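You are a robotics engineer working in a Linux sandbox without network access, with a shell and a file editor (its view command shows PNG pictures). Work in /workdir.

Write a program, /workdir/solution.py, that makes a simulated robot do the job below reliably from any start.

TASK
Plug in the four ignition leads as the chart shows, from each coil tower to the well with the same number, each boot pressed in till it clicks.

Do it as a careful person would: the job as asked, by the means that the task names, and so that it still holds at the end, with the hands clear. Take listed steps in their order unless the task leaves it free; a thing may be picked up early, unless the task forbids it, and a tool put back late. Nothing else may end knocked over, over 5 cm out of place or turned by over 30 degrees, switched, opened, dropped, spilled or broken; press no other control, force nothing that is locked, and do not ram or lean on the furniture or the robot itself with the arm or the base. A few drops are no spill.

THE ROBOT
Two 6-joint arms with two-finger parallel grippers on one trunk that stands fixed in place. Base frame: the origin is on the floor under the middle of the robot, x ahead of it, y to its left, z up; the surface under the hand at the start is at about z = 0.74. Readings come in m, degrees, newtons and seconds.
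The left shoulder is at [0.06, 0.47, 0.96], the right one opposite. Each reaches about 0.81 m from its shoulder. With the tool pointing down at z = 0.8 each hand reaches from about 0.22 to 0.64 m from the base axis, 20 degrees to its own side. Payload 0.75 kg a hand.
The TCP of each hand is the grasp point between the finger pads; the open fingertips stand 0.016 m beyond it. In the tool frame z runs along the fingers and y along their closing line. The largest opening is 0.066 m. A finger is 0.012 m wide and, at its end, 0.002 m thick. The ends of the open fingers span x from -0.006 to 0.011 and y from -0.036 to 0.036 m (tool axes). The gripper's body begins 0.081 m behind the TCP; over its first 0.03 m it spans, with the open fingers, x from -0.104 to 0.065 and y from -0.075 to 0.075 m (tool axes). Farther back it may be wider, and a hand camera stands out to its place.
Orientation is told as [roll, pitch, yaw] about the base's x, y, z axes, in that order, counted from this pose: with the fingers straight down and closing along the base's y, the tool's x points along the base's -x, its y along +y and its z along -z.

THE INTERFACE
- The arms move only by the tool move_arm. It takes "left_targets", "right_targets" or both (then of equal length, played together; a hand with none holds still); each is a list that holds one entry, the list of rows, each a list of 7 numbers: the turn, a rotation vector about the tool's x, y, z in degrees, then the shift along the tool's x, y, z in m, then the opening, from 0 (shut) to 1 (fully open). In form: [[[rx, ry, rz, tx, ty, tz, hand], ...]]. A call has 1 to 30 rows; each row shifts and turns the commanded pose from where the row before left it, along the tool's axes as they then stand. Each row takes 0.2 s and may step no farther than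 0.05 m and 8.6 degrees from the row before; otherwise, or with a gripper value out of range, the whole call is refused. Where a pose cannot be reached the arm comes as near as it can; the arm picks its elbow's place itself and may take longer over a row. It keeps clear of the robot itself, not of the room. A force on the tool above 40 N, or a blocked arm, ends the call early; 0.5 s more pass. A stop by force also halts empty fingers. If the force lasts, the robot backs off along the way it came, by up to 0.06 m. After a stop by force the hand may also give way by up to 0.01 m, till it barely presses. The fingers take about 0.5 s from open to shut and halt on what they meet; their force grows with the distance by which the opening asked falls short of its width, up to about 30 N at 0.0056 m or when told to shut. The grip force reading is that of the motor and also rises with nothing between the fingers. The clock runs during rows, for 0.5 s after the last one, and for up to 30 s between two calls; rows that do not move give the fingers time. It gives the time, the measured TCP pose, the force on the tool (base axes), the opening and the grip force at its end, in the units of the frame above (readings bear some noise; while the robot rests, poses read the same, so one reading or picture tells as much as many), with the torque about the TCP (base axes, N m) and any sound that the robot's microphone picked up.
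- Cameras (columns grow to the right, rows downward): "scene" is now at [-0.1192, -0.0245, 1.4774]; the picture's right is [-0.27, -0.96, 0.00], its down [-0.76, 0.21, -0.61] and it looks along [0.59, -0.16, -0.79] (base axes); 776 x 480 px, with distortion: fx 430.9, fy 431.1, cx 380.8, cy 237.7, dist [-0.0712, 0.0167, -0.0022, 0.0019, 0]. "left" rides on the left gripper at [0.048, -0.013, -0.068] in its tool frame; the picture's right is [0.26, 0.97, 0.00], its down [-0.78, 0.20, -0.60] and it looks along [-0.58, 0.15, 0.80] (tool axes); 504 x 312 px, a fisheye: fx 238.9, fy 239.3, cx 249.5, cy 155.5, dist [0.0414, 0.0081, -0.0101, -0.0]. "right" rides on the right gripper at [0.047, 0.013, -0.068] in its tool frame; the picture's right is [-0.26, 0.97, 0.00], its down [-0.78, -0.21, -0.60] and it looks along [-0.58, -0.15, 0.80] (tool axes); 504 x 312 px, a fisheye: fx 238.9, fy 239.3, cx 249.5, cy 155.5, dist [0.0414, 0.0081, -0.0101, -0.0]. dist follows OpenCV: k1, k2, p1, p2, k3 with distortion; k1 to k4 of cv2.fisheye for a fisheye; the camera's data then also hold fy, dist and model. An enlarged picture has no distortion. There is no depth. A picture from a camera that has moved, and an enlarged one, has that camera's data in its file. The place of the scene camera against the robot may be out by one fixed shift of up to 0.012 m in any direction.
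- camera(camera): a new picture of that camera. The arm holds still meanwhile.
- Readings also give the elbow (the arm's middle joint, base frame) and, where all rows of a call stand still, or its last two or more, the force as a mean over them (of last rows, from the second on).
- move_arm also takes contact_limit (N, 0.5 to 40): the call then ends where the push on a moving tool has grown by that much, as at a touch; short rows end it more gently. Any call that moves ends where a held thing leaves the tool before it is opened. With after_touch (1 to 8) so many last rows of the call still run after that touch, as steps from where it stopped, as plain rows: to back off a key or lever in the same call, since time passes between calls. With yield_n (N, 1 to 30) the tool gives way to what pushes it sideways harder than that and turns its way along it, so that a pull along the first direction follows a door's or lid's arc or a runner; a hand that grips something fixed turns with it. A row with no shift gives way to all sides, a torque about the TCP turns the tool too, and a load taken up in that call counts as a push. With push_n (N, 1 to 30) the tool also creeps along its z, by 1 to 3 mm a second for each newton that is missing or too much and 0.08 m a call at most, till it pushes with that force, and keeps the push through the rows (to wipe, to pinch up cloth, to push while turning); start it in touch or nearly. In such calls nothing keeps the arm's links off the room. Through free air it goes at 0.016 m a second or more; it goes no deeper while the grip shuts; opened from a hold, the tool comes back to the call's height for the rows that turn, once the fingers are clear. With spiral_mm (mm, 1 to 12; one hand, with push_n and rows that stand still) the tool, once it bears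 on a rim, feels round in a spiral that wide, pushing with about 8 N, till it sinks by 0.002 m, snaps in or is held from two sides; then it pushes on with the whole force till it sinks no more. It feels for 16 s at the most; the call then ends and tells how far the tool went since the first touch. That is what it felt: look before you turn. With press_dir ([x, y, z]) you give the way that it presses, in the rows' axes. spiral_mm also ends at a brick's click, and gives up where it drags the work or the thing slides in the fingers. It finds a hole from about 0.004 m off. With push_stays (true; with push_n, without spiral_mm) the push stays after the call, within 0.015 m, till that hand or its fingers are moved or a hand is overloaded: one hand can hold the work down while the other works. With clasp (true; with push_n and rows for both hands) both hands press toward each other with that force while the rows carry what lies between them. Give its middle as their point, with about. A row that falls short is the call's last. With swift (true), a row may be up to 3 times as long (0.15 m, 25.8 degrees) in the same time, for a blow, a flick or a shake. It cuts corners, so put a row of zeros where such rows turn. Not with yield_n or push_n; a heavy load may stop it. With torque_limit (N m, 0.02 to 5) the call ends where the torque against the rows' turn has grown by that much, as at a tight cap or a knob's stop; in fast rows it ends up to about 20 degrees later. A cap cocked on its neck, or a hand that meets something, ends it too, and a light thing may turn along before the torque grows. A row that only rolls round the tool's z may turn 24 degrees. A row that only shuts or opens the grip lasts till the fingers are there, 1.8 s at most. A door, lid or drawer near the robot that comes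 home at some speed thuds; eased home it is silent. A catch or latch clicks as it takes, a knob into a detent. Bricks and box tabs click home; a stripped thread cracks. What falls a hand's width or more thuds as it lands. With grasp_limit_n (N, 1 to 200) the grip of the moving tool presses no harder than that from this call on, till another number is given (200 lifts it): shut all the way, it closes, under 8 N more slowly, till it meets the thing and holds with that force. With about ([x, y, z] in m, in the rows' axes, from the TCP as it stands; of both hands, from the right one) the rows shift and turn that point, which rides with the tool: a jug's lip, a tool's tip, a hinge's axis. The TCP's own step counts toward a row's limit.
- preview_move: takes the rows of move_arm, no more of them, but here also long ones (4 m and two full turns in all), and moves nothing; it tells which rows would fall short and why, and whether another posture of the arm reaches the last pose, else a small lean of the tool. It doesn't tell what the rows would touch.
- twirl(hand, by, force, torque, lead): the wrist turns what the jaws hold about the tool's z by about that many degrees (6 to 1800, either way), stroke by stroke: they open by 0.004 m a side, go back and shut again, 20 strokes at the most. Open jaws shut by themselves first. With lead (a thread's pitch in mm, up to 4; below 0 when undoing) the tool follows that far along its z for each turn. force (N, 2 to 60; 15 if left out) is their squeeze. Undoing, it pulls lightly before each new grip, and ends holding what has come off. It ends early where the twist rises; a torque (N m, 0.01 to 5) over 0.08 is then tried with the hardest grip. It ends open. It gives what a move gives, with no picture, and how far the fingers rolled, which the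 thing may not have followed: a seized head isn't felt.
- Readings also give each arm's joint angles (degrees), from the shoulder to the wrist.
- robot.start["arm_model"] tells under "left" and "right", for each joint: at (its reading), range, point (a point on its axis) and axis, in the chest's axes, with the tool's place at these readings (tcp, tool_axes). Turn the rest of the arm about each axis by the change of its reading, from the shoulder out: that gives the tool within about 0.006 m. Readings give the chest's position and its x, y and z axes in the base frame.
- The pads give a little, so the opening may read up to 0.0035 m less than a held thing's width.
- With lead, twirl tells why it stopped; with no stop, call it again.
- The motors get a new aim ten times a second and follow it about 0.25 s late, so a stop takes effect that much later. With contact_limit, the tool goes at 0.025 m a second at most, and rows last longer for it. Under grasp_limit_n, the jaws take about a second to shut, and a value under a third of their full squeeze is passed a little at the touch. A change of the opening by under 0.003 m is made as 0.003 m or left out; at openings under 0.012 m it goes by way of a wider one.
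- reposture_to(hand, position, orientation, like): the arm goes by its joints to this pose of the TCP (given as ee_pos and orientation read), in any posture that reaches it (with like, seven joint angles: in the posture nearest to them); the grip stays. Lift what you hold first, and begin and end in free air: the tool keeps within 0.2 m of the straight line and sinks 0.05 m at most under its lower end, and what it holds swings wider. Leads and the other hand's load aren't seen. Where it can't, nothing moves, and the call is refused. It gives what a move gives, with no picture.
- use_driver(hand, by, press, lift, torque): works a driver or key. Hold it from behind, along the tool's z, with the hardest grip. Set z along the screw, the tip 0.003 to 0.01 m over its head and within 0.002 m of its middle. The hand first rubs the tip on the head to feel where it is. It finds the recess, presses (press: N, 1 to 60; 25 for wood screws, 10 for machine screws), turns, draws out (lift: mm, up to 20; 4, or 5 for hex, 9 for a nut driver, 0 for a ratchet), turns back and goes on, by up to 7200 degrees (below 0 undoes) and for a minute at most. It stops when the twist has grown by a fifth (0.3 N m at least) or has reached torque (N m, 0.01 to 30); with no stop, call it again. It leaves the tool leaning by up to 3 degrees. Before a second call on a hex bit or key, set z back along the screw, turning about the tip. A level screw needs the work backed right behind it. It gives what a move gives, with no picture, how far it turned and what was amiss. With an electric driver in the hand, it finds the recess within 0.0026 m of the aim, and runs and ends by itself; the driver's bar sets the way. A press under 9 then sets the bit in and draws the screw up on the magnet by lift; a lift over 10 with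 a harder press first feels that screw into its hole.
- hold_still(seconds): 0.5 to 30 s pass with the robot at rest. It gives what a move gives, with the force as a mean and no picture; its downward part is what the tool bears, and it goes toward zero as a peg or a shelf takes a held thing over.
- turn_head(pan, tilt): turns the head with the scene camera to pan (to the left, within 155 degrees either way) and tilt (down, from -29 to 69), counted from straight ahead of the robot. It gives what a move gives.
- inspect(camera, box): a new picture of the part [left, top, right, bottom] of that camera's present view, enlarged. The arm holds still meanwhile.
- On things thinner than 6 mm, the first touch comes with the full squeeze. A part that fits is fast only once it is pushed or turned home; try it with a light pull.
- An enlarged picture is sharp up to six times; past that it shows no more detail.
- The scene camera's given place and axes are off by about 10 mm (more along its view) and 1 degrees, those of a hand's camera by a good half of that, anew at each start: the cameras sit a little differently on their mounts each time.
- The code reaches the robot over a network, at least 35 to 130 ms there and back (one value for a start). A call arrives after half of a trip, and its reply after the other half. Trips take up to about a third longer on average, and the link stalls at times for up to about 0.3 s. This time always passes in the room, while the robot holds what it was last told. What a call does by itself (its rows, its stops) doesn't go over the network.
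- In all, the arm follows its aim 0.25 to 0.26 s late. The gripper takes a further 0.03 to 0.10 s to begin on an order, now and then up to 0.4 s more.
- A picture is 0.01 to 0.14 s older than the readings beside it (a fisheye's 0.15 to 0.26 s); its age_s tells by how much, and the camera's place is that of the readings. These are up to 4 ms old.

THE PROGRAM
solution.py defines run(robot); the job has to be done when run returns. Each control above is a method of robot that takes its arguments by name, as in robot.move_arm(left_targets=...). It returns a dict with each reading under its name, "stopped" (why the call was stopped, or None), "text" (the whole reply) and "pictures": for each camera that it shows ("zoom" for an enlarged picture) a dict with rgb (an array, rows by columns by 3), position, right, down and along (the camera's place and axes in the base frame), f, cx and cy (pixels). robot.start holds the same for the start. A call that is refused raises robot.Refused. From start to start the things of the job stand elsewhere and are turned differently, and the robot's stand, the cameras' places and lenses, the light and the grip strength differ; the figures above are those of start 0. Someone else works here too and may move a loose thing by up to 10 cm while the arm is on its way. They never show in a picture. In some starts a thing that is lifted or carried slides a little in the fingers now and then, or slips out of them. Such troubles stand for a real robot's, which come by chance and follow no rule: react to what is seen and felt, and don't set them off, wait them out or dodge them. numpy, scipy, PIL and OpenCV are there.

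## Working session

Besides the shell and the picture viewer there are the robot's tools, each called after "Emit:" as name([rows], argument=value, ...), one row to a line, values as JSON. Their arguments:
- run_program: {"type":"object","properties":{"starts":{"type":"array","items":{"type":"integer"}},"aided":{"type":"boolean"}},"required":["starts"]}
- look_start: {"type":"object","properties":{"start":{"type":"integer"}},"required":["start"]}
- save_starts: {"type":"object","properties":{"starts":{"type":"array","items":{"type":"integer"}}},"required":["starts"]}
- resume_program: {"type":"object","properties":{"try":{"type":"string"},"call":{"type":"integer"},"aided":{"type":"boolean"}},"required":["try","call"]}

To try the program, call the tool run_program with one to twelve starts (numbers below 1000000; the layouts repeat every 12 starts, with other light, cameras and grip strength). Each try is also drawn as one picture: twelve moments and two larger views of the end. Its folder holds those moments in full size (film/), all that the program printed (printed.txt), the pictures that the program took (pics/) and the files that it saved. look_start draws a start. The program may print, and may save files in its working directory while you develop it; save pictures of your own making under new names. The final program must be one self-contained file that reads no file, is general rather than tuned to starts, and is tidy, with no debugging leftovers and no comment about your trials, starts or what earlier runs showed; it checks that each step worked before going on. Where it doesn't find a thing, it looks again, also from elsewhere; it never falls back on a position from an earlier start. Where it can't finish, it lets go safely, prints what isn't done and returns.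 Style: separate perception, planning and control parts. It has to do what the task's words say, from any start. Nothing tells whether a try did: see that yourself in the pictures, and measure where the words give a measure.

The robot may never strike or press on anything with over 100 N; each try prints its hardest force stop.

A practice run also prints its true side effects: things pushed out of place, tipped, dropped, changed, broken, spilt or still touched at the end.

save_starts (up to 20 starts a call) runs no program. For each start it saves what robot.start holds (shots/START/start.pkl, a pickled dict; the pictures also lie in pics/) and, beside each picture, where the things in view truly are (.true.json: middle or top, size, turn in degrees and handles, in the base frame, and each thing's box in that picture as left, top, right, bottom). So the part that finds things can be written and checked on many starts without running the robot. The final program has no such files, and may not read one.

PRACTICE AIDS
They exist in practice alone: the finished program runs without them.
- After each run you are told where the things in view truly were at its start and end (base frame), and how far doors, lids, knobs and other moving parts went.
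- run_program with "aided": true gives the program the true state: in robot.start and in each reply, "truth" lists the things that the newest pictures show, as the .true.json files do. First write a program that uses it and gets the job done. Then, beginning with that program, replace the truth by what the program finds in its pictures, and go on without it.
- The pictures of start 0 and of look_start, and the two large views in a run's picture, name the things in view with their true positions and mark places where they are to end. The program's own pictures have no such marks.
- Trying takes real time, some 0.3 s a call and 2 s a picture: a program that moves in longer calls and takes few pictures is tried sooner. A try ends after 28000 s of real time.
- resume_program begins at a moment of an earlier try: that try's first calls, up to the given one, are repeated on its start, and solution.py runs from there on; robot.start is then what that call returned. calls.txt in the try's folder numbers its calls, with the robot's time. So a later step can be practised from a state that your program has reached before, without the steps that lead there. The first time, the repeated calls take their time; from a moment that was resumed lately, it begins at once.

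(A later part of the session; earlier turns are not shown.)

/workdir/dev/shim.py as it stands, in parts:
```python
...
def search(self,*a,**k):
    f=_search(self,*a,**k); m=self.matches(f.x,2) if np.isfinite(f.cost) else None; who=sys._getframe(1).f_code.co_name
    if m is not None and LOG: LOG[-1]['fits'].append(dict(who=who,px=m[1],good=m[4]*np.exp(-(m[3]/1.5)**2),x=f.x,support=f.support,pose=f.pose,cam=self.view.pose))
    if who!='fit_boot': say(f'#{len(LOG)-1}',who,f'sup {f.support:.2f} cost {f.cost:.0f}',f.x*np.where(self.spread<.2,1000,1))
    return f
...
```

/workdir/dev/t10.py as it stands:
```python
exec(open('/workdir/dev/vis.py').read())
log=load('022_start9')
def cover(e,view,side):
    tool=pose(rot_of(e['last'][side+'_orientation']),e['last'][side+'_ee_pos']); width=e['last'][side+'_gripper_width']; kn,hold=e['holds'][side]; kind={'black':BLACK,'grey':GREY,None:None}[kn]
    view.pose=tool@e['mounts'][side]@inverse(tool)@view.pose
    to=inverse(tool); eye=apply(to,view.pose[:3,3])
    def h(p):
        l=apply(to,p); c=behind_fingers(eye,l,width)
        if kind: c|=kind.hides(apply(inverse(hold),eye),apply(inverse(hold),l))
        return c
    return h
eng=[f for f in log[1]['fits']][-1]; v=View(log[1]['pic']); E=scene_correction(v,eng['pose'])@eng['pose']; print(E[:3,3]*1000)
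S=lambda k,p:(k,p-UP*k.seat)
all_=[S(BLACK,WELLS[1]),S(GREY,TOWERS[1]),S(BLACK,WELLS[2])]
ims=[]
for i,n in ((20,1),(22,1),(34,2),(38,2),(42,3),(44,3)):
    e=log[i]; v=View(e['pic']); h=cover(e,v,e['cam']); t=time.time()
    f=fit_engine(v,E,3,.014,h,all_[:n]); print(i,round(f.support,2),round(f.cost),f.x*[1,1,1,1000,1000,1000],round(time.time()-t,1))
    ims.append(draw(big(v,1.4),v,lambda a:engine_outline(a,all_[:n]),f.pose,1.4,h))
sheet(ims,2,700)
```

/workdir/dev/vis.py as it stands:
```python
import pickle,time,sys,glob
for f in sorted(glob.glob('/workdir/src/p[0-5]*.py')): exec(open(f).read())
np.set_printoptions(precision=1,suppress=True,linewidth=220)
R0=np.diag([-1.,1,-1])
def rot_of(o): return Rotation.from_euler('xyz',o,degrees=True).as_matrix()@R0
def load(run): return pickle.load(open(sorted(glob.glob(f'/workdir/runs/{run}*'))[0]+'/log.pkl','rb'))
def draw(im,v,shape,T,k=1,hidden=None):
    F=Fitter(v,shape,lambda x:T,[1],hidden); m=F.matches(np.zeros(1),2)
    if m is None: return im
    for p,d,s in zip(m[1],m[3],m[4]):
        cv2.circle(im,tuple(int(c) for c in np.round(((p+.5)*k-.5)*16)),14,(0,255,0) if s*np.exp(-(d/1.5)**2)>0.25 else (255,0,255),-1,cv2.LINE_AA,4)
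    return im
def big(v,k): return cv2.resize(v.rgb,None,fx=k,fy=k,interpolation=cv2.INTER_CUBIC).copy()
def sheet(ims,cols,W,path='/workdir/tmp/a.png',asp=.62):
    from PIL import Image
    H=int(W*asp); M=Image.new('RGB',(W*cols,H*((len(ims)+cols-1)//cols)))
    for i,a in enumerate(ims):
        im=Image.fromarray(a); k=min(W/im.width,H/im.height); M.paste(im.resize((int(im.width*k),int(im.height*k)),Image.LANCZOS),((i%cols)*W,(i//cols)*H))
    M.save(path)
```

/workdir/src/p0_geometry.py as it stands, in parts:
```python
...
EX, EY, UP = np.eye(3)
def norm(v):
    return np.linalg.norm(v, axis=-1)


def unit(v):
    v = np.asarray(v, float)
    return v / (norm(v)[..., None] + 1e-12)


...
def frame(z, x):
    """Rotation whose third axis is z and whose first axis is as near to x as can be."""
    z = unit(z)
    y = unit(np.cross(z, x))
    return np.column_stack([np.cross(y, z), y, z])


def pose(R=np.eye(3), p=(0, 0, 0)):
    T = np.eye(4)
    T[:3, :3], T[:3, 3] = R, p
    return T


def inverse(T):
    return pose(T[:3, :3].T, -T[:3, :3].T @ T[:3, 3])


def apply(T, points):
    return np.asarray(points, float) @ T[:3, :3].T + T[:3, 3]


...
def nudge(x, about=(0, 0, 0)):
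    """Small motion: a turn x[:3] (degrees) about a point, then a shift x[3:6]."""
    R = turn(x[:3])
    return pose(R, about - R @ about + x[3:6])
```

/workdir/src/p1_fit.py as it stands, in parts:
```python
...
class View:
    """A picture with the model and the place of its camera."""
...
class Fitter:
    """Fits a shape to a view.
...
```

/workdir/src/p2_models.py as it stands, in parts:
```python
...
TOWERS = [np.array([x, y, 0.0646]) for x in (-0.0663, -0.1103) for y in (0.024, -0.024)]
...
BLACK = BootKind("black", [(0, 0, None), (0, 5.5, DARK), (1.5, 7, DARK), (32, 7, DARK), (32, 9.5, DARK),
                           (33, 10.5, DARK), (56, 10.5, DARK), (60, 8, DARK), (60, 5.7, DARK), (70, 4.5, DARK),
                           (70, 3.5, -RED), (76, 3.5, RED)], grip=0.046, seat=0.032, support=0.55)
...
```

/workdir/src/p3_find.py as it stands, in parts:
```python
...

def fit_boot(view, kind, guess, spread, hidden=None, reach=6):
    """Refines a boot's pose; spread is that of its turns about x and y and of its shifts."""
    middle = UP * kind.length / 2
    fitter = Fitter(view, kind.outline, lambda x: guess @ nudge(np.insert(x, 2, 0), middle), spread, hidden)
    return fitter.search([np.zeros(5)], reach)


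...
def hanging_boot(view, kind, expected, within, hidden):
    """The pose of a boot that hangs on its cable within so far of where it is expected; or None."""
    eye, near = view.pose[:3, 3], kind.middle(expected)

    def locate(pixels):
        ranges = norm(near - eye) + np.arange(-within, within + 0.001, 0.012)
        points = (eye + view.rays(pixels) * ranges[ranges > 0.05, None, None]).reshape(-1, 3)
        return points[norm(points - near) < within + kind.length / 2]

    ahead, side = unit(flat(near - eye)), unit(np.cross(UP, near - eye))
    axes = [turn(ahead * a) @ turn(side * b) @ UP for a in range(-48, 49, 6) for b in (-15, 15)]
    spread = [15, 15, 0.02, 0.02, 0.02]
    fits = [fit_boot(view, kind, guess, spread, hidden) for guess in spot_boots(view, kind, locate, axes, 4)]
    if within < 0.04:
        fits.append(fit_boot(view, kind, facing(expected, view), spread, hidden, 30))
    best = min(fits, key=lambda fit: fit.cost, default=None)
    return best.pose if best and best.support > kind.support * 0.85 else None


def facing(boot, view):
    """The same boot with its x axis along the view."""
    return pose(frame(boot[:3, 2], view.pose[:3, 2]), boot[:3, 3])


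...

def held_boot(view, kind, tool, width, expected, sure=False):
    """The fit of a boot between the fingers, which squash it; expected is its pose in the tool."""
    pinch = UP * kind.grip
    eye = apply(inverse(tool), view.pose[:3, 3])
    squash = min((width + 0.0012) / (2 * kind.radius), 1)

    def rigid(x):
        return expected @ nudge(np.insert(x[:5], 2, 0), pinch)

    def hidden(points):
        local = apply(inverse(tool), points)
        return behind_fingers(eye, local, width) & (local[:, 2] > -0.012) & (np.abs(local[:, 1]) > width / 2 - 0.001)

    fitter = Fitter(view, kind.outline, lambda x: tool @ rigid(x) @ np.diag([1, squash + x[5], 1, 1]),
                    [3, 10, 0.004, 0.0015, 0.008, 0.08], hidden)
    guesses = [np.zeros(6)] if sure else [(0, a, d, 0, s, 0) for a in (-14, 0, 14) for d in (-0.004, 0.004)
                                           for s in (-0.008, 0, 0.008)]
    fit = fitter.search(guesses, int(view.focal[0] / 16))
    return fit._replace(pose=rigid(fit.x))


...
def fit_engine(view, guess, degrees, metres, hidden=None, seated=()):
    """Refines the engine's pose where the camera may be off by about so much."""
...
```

```bash
cd /workdir; cut -c1-170 runs/023_start9/trace.txt | grep -v "held_boot\|   travel" | head -120
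```

```text
[3] #0 find_engine sup 0.60 cost -294 [  1.2 -25.   -0.4]
[4] #1 fit_engine sup 0.76 cost -372 [ -0.7  -0.7  -0.5 -25.4  11.9  11.2]
[6] #2 fit_fingers sup 0.73 cost -45 [-0.3 -0.   0.3  0.1  3.7 -5.5]
[9] #3 fit_fingers sup 0.75 cost -46 [ 0.1 -0.1  0.  -3.3 -3.8 16.1]
[10] > fit_lead well 2 tower 2 t 20.2
[12] > pick right grey t 22.4
[24]    hold [ 1.1 -1.1  1.2] w 0.0112 
[26] > offer right left t 47.0
[29] > take_hanging left black t 57.6
[37]    tri [304.3 -28.8 877.8] [ 5.8 13.6] [333.  -38.1 897.7] [ 5.9 13.7] [308.6  -4.4 895.6] [ 5.2 11.6]
[41]    #10 follow [-1.5  3.5 30. ] moved [ 4.6 -4.6  5.5] sup 0.31
[44] SETBACK the hanging black boot is lost from view
[44] > recover well 2 t 81.5
[53]    hold [-6.2 -3.2  2.6] w 0.0112 
[53] > fit_lead well 2 tower 2 t 98.0
[53] > offer right left t 98.0
[55] > take_hanging left black t 104.2
[63]    tri [302.6 -32.7 890.2] [ 4.  11.2] [331.7 -41.9 910.2] [ 4.9 12.9] [307.2  -8.1 907.3] [ 3.5 11. ]
[67] SETBACK the hanging black boot is lost from view
[67] > recover well 2 t 125.0
[76]    hold [-7.3 -3.3  3. ] w 0.0112 
[76] > fit_lead well 2 tower 2 t 141.9
[76] > offer right left t 141.9
[78] > take_hanging left black t 148.0
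[86]    tri [298.9 -32.6 890.3] [ 3.8 10.4] [329.5 -40.1 910.1] [ 5.9 12.2] [304.2  -6.3 907.3] [ 3.6 11.1]
[90] SETBACK the hanging black boot is lost from view
[90] > recover well 2 t 168.8
[99]    hold [-7.6 -3.3  3. ] w 0.0112 
[99] > fit_lead well 2 tower 2 t 185.4
[99] > offer right left t 185.4
[101] > take_hanging left black t 191.6
[109]    tri [302.5 -34.8 889.8] [ 3.7 10.2] [332.6 -42.6 910.1] [ 5.1 12.8] [307.2  -8.9 907. ] [ 3.4 10.8]
[113] SETBACK the hanging black boot is lost from view
[113] > put_down t 212.0
[127] move_arm ['heard: thud, thud, thud']
[127] > fit_lead well 3 tower 3 t 251.7
[129] > pick left grey t 253.2
[141]    hold [1.1 0.2 1.6] w 0.0112 
[143] > offer left right t 276.7
[145] > take_hanging right black t 285.7
[153]    tri [323.7  43.8 895.7] [  3.2 -11.4] [337.6  41.3 896.8] [  5.6 -10.8] [325.9  26.  901.3] [  3.6 -12.5]
[157]    #33 follow [-1.5 12.3 31.7] moved [ 5.2  8.  -2.7] sup 0.71
[160]    #34 follow [-1.2 -0.2 -2. ] moved [-1.3 -0.8 -0.7] sup 0.72
[162]    hold [ 0.3 -1.2 -3.1] w 0.0129 
[162] > carry well 3 tower 3 t 311.2
[166]    hold [-0.6 -0.3  1.9] w 0.0109 
[166] > plug well 3 t 320.0
[168]    hold [-0.5 -1.7 -3. ] w 0.0129 
[168] #37 fit_engine sup 0.68 cost -150 [  1.1   3.2  -1.1 -12.3  19.8   1.7]
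[171]    hold [-0.8 -0.8 -2.6] w 0.0129 
[171] #38 fit_engine sup 0.68 cost -76 [ 1.   0.5  0.8  0.6 -0.8 -1.9]
[171] > line_up well 3 t 325.3
[180]    hold [-0.5 -1.3 -3.6] w 0.0189 
[180] #39 fit_engine sup 0.68 cost -67 [ 0.  -0.2  0.4  2.2 -0.8  1.9]
[215]    press well 3 4:1 10:3/2 10:7/3 10:12/2 10:16/2 11:21/6 12:22/4 13:24/7 14:27/9 14:30/6 16:31/9 19:32/10 21:17/1 22:7/4 22:-0/3 drift [0.6 0.1]
[217] > grip_anew well 3 t 370.3
[234]    press well 3 21:0 21:2/0 21:6/1 21:9/1 22:13/1 24:16/4 25:17/5 27:20/6 29:21/7 32:22/10* 32:11/2* 32:3/2* 32:-1/3* drift [-0.4 -1.3]
[241] > plug tower 3 t 404.1
[244]    hold [-7.4 -0.9  2.2] w 0.0112 
[244] #43 fit_engine sup 0.63 cost -133 [ -0.1  -0.8   3.9 -17.    5.9   1.2]
[247]    hold [-5.5 -0.7  1.5] w 0.0112 
[247] #44 fit_engine sup 0.14 cost -31 [-1.3 -1.3 -1.3 -3.3 -0.8  3.9]
[247] SETBACK the left camera does not make out the engine
[247] > recover well 3 t 411.9
[253]    hold [-5.4 -0.7  1.6] w 0.0112 
[253] > fit_lead well 3 tower 3 t 418.9
[253] > plug tower 3 t 418.9
[256]    hold [-6.1 -1.5  2. ] w 0.0112 
[256] #47 fit_engine sup 0.63 cost -138 [  0.4  -0.6   4.  -15.7   7.8   1.7]
[259]    hold [-6.7 -1.1  1.5] w 0.0112 
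[259] #48 fit_engine sup 0.31 cost -57 [ 3.   2.4 -0.1  4.9 -6.5 -5.1]
[259] SETBACK the left camera does not make out the engine
[259] > recover well 3 t 426.6
[265]    hold [-5.4 -1.1  1.7] w 0.0112 
[265] > fit_lead well 3 tower 3 t 433.6
[265] > plug tower 3 t 433.6
[268]    hold [-6.3 -1.1  2. ] w 0.0112 
[268] #51 fit_engine sup 0.64 cost -136 [  0.5  -0.5   3.8 -17.1   7.    0.3]
[271]    hold [-6.6 -1.2  1.8] w 0.0112 
[271] #52 fit_engine sup 0.33 cost -59 [ 2.9  3.3 -1.2  6.2  0.   0.2]
[271] SETBACK the left camera does not make out the engine
[271] > recover well 3 t 439.9
[277]    hold [-5.4 -0.9  1.5] w 0.0112 
[277] > fit_lead well 3 tower 3 t 446.9
[277] > plug tower 3 t 446.9
[280]    hold [-6.6 -0.9  2.1] w 0.0112 
[280] #55 fit_engine sup 0.64 cost -138 [  0.5  -0.5   4.1 -16.8   7.1  -1. ]
[283]    hold [-7.2 -1.1  1.5] w 0.0112 
[283] #56 fit_engine sup 0.32 cost -60 [ 2.8  2.6  0.4  3.6 -6.2 -1.8]
[283] SETBACK the left camera does not make out the engine
[283] > put_down t 454.4
[294] > fit_lead well 4 tower 4 t 483.4
[296] > pick left grey t 484.7
[309]    hold [-0.5 -0.6  2. ] w 0.0109 
[311] > offer left right t 510.2
[314] > take_hanging right black t 520.7
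[322]    tri [317.7  38.  899.2] [  2.6 -12.2] [329.7  34.8 899.9] [  3.3 -12.9] [320.1  22.2 904. ] [  3.  -12.7]
[326]    #63 follow [-1.8 12.7 32.8] moved [ 5.3  8.4 -3. ] sup 0.72
[329]    #64 follow [-0.5 -0.1 -2.1] moved [-1.6 -1.2 -0.5] sup 0.73
[331]    hold [ 0.2 -0.4 -2.7] w 0.0129 
[331] > carry well 4 tower 4 t 546.0
[335]    hold [-0.9 -1.1  2.5] w 0.0112 
[335] > plug well 4 t 555.0
[337]    hold [-0.  -0.9 -3.1] w 0.0129 
[337] #67 fit_engine sup 0.61 cost -190 [  1.4   3.3  -1.3 -11.1  20.2   1.7]
[340]    hold [ 0.5 -0.6 -4.1] w 0.0129 
[340] #68 fit_engine sup 0.58 cost -158 [ 0.8  0.6  0.9  0.1 -0.7 -2.1]
[340] > line_up well 4 t 560.2
[346]    hold [-0.8 -0.6 -2.8] w 0.0192 
[346] #69 fit_engine sup 0.57 cost -142 [ 0.1 -0.3  0.3  2.7 -0.1  1.2]
[367]    press well 4 5:2 9:2/4 14:4/4 16:8/5 18:12/7 20:16/4 20:18/4 21:21/6 24:21/7 27:22/9 32:22/11* 32:14/0* 32:3/2* 32:1/0* drift [-1.2 -3.2]
[373] move_arm ["right hand out of reach, approached as far as the arm can: row 13 (row 13: the arm can't take that pose from this posture; short by 0.007 m and 3.0 degre
[374] SETBACK the right arm was held up on its way
[374] > recover well 4 t 603.6
[382]    hold [-6.  -1.8  2.8] w 0.0109 
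[382] > fit_lead well 4 tower 4 t 617.3
[382] > plug tower 4 t 617.3
[385]    hold [-9.7 -2.2  1.2] w 0.0109 
[385] #73 fit_engine sup 0.64 cost -136 [  1.   -0.2   4.1 -17.6   8.    1.4]
[388]    hold [-7.  -1.7  1.7] w 0.0109 
```

```bash
cd /workdir; python3 dev/show.py 023_start9 2 700 8 9 10 11 43 44
```

```text
(no output)
```

View /workdir/tmp/a.png

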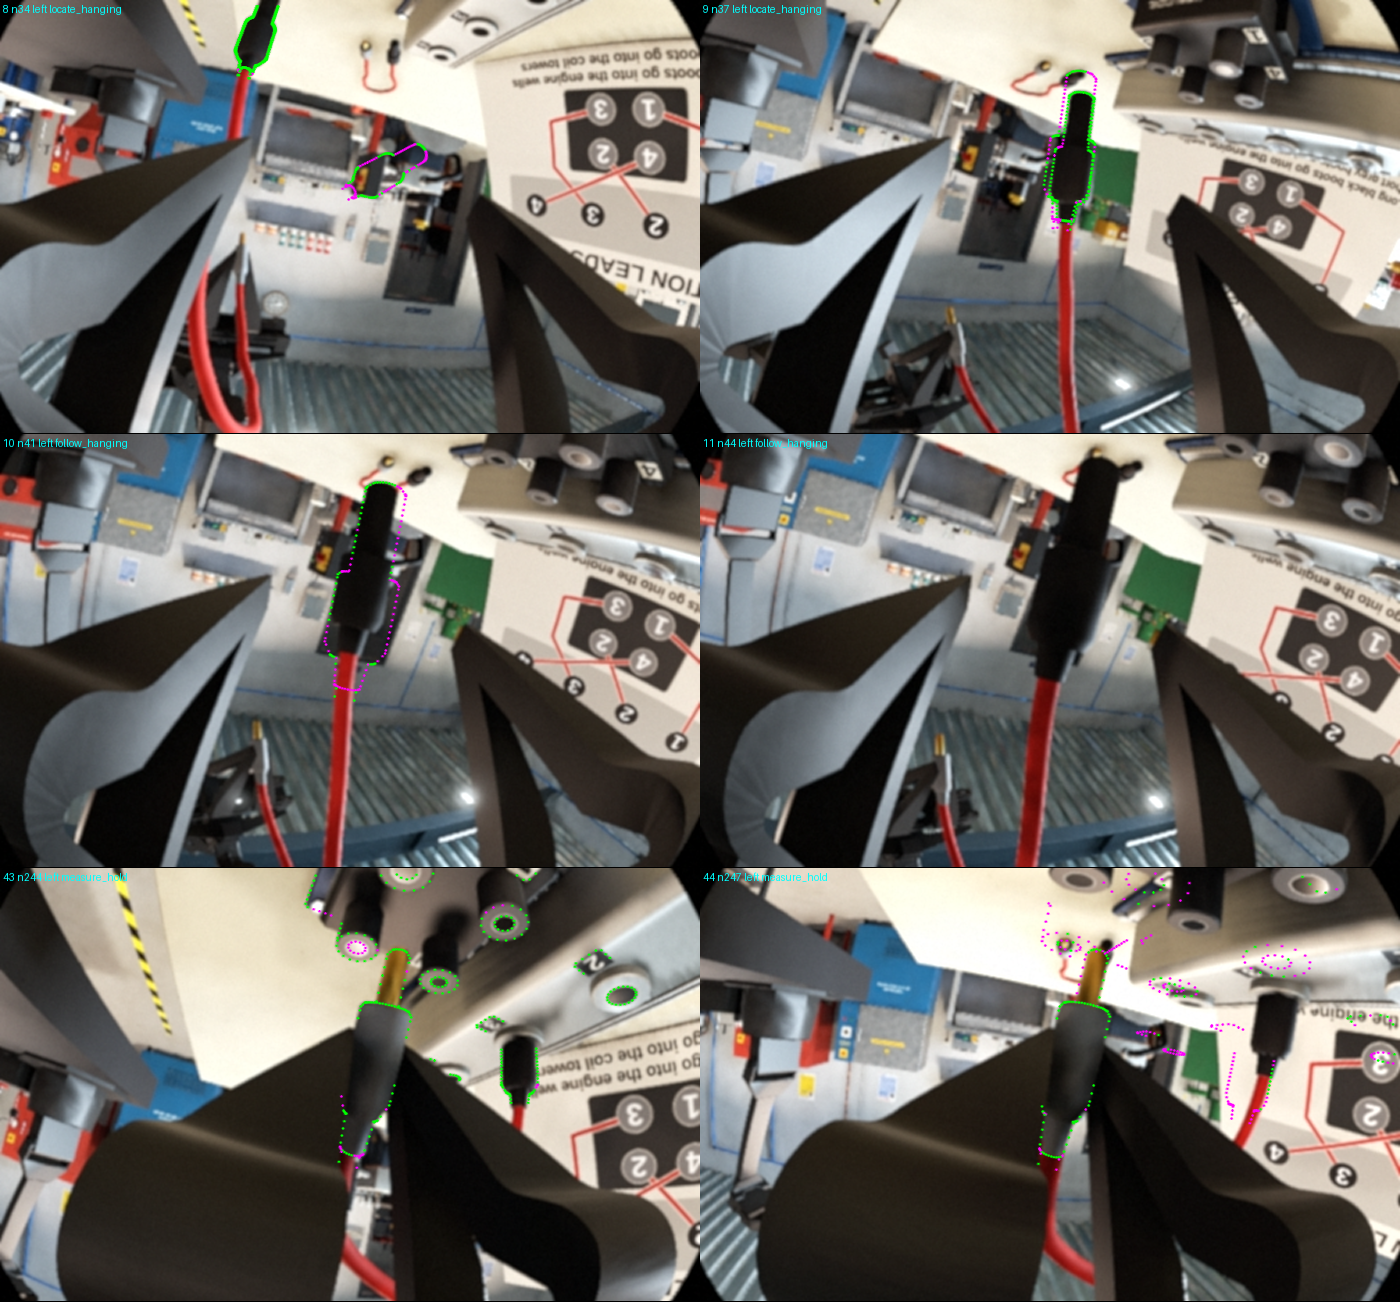

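```bash
cd /workdir; sed -n 126,152p runs/023_start2/calls.txt | cut -c1-260; python3 dev/show.py 023_start2 2 700 7 13 18 23 24 19; python3 - <<'E'
exec(open('/workdir/dev/t10.py').read().split("ims=[]")[0].replace('022_start9','023_start9'))
for i in (43,44,47,48):
    e=log[i]; v=View(e['pic']); h=cover(e,v,e['cam'])
    f=fit_engine(v,E,3,.014,h,all_[2:]); print(i,round(f.support,2),round(f.cost),f.x*[1,1,1,1000,1000,1000],apply(f.pose,TOWERS[3])*1000,e['last']['left_joint angles'])
E
```

```text
126 195.5 s camera
127 198.0 s move_arm
128 199.8 s move_arm
129 200.7 s move_arm
130 201.5 s move_arm
131 202.3 s move_arm
132 203.1 s move_arm
133 204.0 s move_arm
134 204.8 s move_arm
135 205.6 s move_arm
136 206.4 s move_arm
137 207.3 s move_arm
138 208.1 s move_arm
139 209.5 s move_arm
140 210.3 s move_arm
141 211.5 s move_arm
142 212.5 s move_arm
143 213.3 s move_arm
144 214.1 s move_arm
145 215.0 s move_arm
146 215.8 s move_arm
147 216.6 s move_arm
148 217.4 s move_arm
149 219.7 s move_arm
150 221.9 s move_arm
151 223.1 s move_arm
152 223.2 s inspect
[520.  -18.4 740. ]
43 0.63 -134 [ -0.1  -0.8   3.9 -17.    5.9   1.2] [402.1 -31.7 806.6] [47.3, 30.4, 0.0, 86.9, 32.3, 36.0, -54.0]
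44 0.59 -109 [  2.6   2.2   2.8 -19.6  14.2  -2.5] [393.2 -21.6 795.5] [45.3, 33.8, 0.0, 99.8, 100.9, 29.1, -123.8]
47 0.63 -137 [  0.4  -0.6   4.  -15.7   7.8   1.7] [403.2 -28.7 805.9] [46.4, 29.7, 0.0, 90.7, 43.1, 31.7, -64.4]
48 0.62 -120 [  2.5   1.8   3.2 -19.7  13.4  -1.5] [394.2 -22.  796.8] [45.4, 33.6, 0.0, 99.0, 95.8, 28.0, -118.7]
```

View /workdir/tmp/a.png

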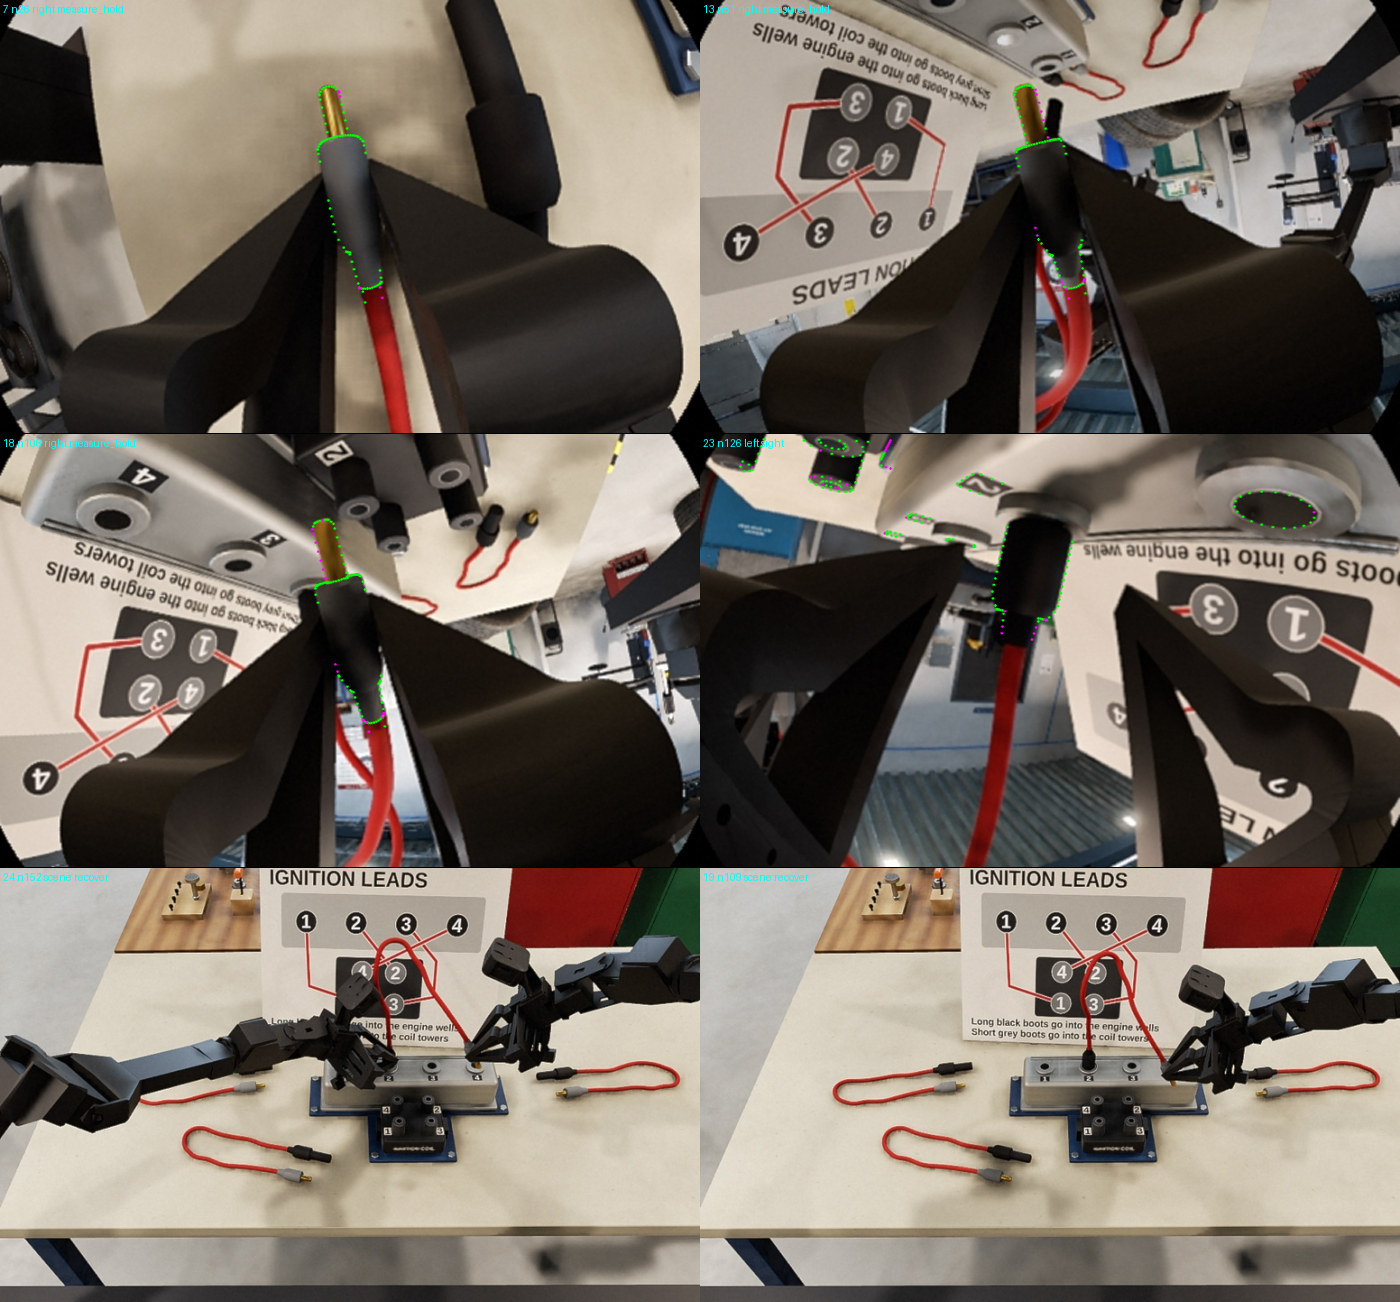

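```bash
cd /workdir; grep -n "^\[37[0-9]\]" runs/023_start9/trace.txt | cut -c1-420; cut -c1-200 runs/023_start9/trace.txt | grep -v "held_boot" | sed -n '/^\[385\]/,/^\[500\]/p' | head -40;  python3 dev/show.py 023_start9 3 520 scene
```

```text
143:[373] move_arm ["right hand out of reach, approached as far as the arm can: row 13 (row 13: the arm can't take that pose from this posture; short by 0.007 m and 3.0 degrees)"]
144:[374] SETBACK the right arm was held up on its way
145:[374]   travel right [ 23. -29. 143. -61.   1.  50.] err 137/73 4.9s
146:[374] > recover well 4 t 603.6
[385]    hold [-9.7 -2.2  1.2] w 0.0109 
[385] #73 fit_engine sup 0.64 cost -136 [  1.   -0.2   4.1 -17.6   8.    1.4]
[388]    hold [-7.  -1.7  1.7] w 0.0109 
[388] #74 fit_engine sup 0.17 cost -29 [-1.7 -0.3  0.1 -4.8 -3.   2.4]
[388] SETBACK the left camera does not make out the engine
[388] > recover well 4 t 624.9
[393]   travel left [  38.   26.  102.   88.   31. -110.] err 20/2 2.5s
[394]    hold [-13.   -1.7   0.5] w 0.0112 
[394] > fit_lead well 4 tower 4 t 631.8
[394] > plug tower 4 t 631.8
[397]    hold [-11.4  -2.1   1.8] w 0.0112 
[397] #77 fit_engine sup 0.59 cost -101 [  1.9   1.1   3.3 -16.7  11.7  -1.5]
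[400]    hold [-10.4  -1.5   1.6] w 0.0112 
[400] #78 fit_engine sup 0.50 cost -85 [ 0.9  1.6 -0.9 -5.3  1.  -2. ]
[400] > line_up tower 4 t 636.9
[409]    hold [-8.6 -1.8  2.4] w 0.0164 
[409] #79 fit_engine sup 0.44 cost -83 [ 0.   0.1 -0.5 -0.7 -2.   1.6]
[435]    press tower 4 4:3 5:6/1 9:8/4 10:13/3 10:16/2 11:20/2 16:21/9* 16:10/1* 16:2/2* 16:-0/6* drift [-0.6  1.6]
[442] > fit_lead well 1 tower 1 t 688.7
[444] > pick right grey t 690.8
[457]    hold [ 1.3 -2.3  1.3] w 0.0112 
[459] > offer right left t 715.0
[461] > take_hanging left black t 724.2
[469]    tri [297.3 -30.  889.9] [ 4.3 13. ] [327.  -40.3 908.7] [ 5.7 12.4] [302.3  -6.5 906.2] [ 3.5 11.7]
[473] SETBACK the hanging black boot is lost from view
[473] > recover well 1 t 745.4
[482]    hold [-3.5 -3.   1.5] w 0.0112 
[482] > fit_lead well 1 tower 1 t 762.0
[482] > offer right left t 762.0
[484] > take_hanging left black t 768.1
[492]    tri [300.8 -35.3 902.8] [2.7 9.8] [330.2 -46.6 921.2] [ 3.7 12. ] [305.3 -12.4 917.9] [ 2.1 10.3]
[496] SETBACK the hanging black boot is lost from view
[496] > recover well 1 t 789.1
[505]    hold [ 0.2 -2.8  2.5] w 0.0112 
[505] > fit_lead well 1 tower 1 t 805.8
[505] > offer right left t 805.8
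[507] > take_hanging left black t 811.9
[515]    tri [303.1 -32.7 882.7] [ 5.9 14.5] [333.1 -41.5 902.2] [ 6.5 13. ] [307.8  -7.3 900.1] [ 5. 12.]
[519]    #98 follow [-1.5  4.  30.5] moved [ 4.7 -4.7  5.3] sup 0.32
[522] SETBACK the hanging black boot is lost from view
```

View /workdir/tmp/a.png

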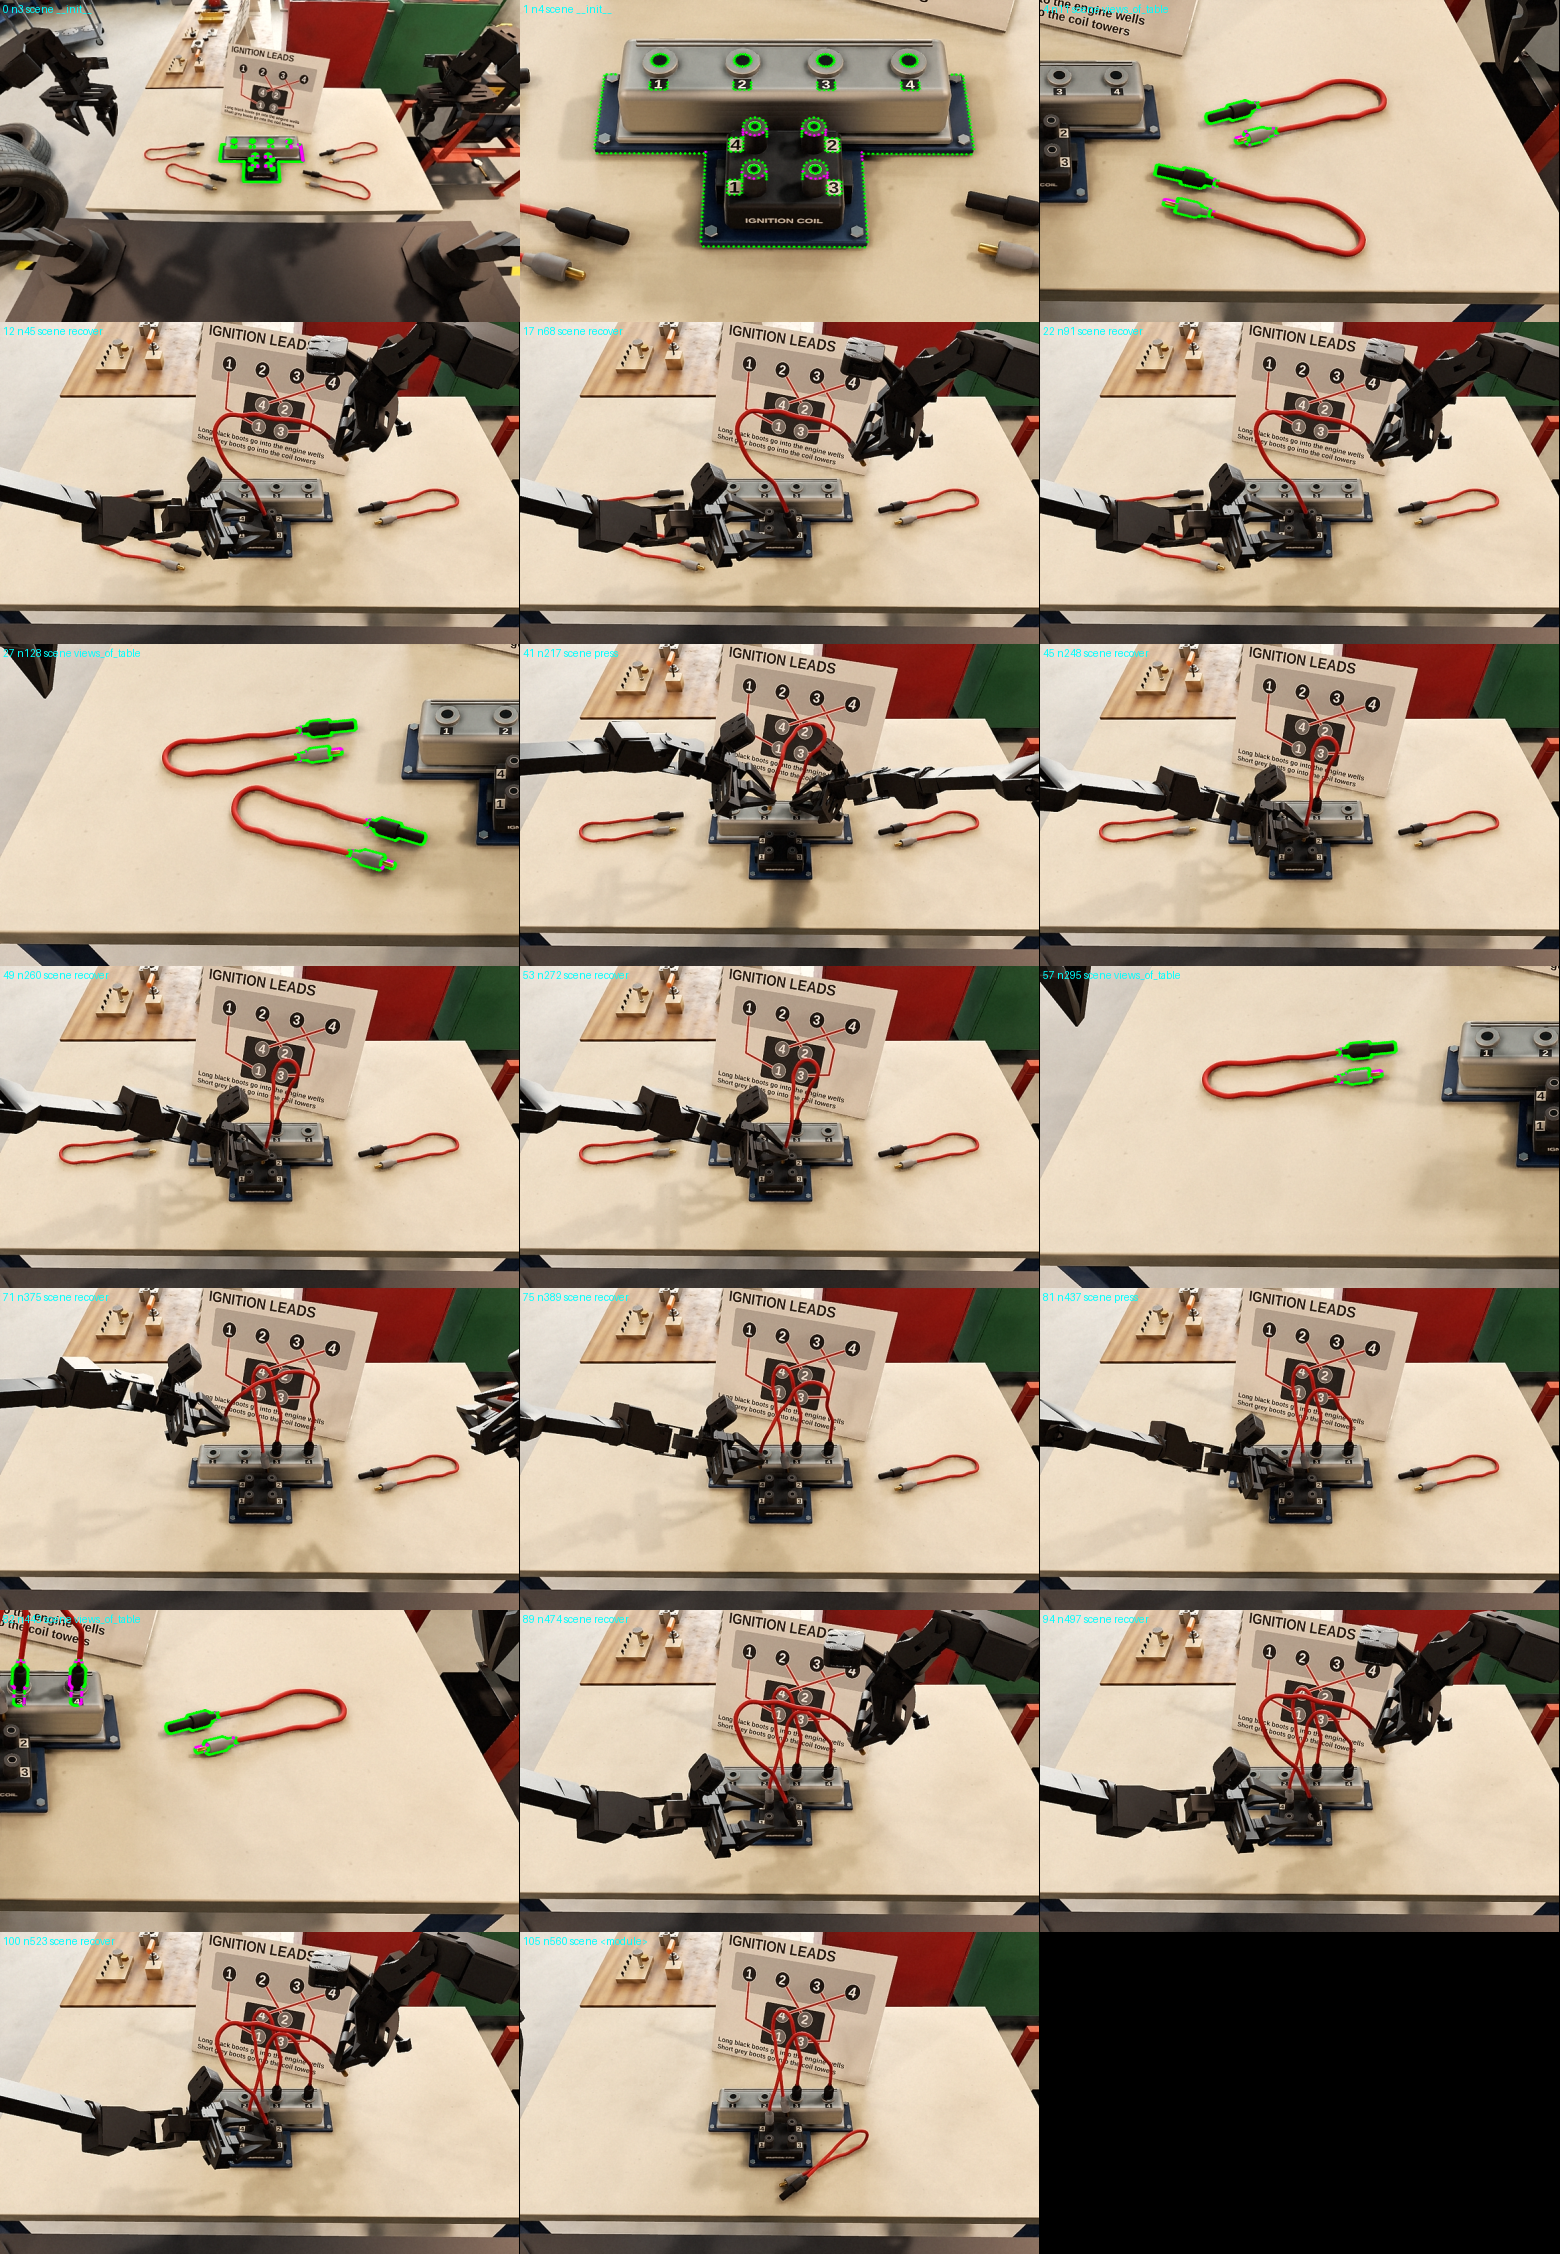

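```bash
cd /workdir; python3 - <<'E'
p='src/p3_find.py'; s=open(p).read()
s=s.replace('''def fit_boot(view, kind, guess, spread, hidden=None, reach=6):
    """Refines a boot's pose; spread is that of its turns about x and y and of its shifts."""
    middle = UP * kind.length / 2
    fitter = Fitter(view, kind.outline, lambda x: guess @ nudge(np.insert(x, 2, 0), middle), spread, hidden)
    return fitter.search([np.zeros(5)], reach)
''','''def fit_boot(view, kind, guess, spread, hidden=None, reach=6, depths=(0,)):
    """Refines a boot's pose; spread is that of its turns about x and y and of its shifts."""
    middle = UP * kind.length / 2
    fitter = Fitter(view, kind.outline, lambda x: guess @ nudge(np.insert(x, 2, 0), middle), spread, hidden)
    sight = unit(middle - apply(inverse(guess), view.pose[:3, 3]))
    return fitter.search([np.r_[0, 0, sight * depth] for depth in depths], reach, 2 * len(depths))
''')
a=s.index("    if within < 0.04:"); b=s.index("    best = min(fits")
s=s[:a]+s[b:]
a=s.index("def facing("); b=s.index("def held_boot(")
s=s[:a]+'''def track_boot(view, kind, boot, within, hidden):
    """The pose of a boot near the camera that was last seen within so far of where it is; or None."""
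    guess = pose(frame(boot[:3, 2], view.pose[:3, 2]), boot[:3, 3])
    distance = norm(kind.middle(boot) - view.pose[:3, 3])
    fit = fit_boot(view, kind, guess, [5, 4, within, within, within], hidden, int(1.3 * view.focal[0] * within / distance),
                   within * np.array([-1.2, -0.6, 0, 0.6, 1.2]))
    return fit.pose if fit.support > kind.support * 0.7 else None


'''+s[b:]
open(p,'w').write(s)
E
cat > dev/t11.py <<'E'
exec(open('/workdir/dev/t10.py').read().split("ims=[]")[0].replace('022_start9','023_start9'))
for run,seqs in (('023_start9',[(9,10,11),(32,33,34)]),('023_start2',[(9,10,11)])):
  log=load(run)
  for seq in seqs:
    boot=max(log[seq[0]]['fits'],key=lambda f:f['support'])['pose']; print(BLACK.middle(boot)*1000,boot[:2,2]*57)
    for i,w in zip(seq[1:],(.02,.01)):
        e=log[i]; v=View(e['pic']); h=cover(e,v,e['cam']); t=time.time()
        _f=fit_boot
        def fit_boot(*a):
            f=_f(*a); print('    sup',round(f.support,2),end=''); return f
        boot=track_boot(v,BLACK,boot,w,h); fit_boot=_f
        print('   ',i,BLACK.middle(boot)*1000,boot[:2,2]*57,round(time.time()-t,1))
E
python3 dev/t11.py
```

```text
[520.  -18.4 740. ]
[333.  -38.1 897.7] [ 5.9 13.7]
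    sup 0.58    10 [321.7 -33.3 895.6] [ 5.8 13.5] 0.6
    sup 0.51    11 [322.2 -31.2 894.7] [ 6.3 13.2] 0.5
[337.6  41.3 896.8] [  5.6 -10.8]
    sup 0.72    33 [331.1  34.  898.6] [  3.9 -13.8] 0.6
    sup 0.72    34 [329.8  33.2 897.9] [  3.6 -14.4] 0.5
[396.8 -12.6 886.3] [ 2.4 12.6]
    sup 0.65    10 [396.7  -8.1 888.8] [ 0.1 13. ] 0.7
    sup 0.68    11 [395.2  -6.9 888.7] [-0.7 15.5] 0.6
```

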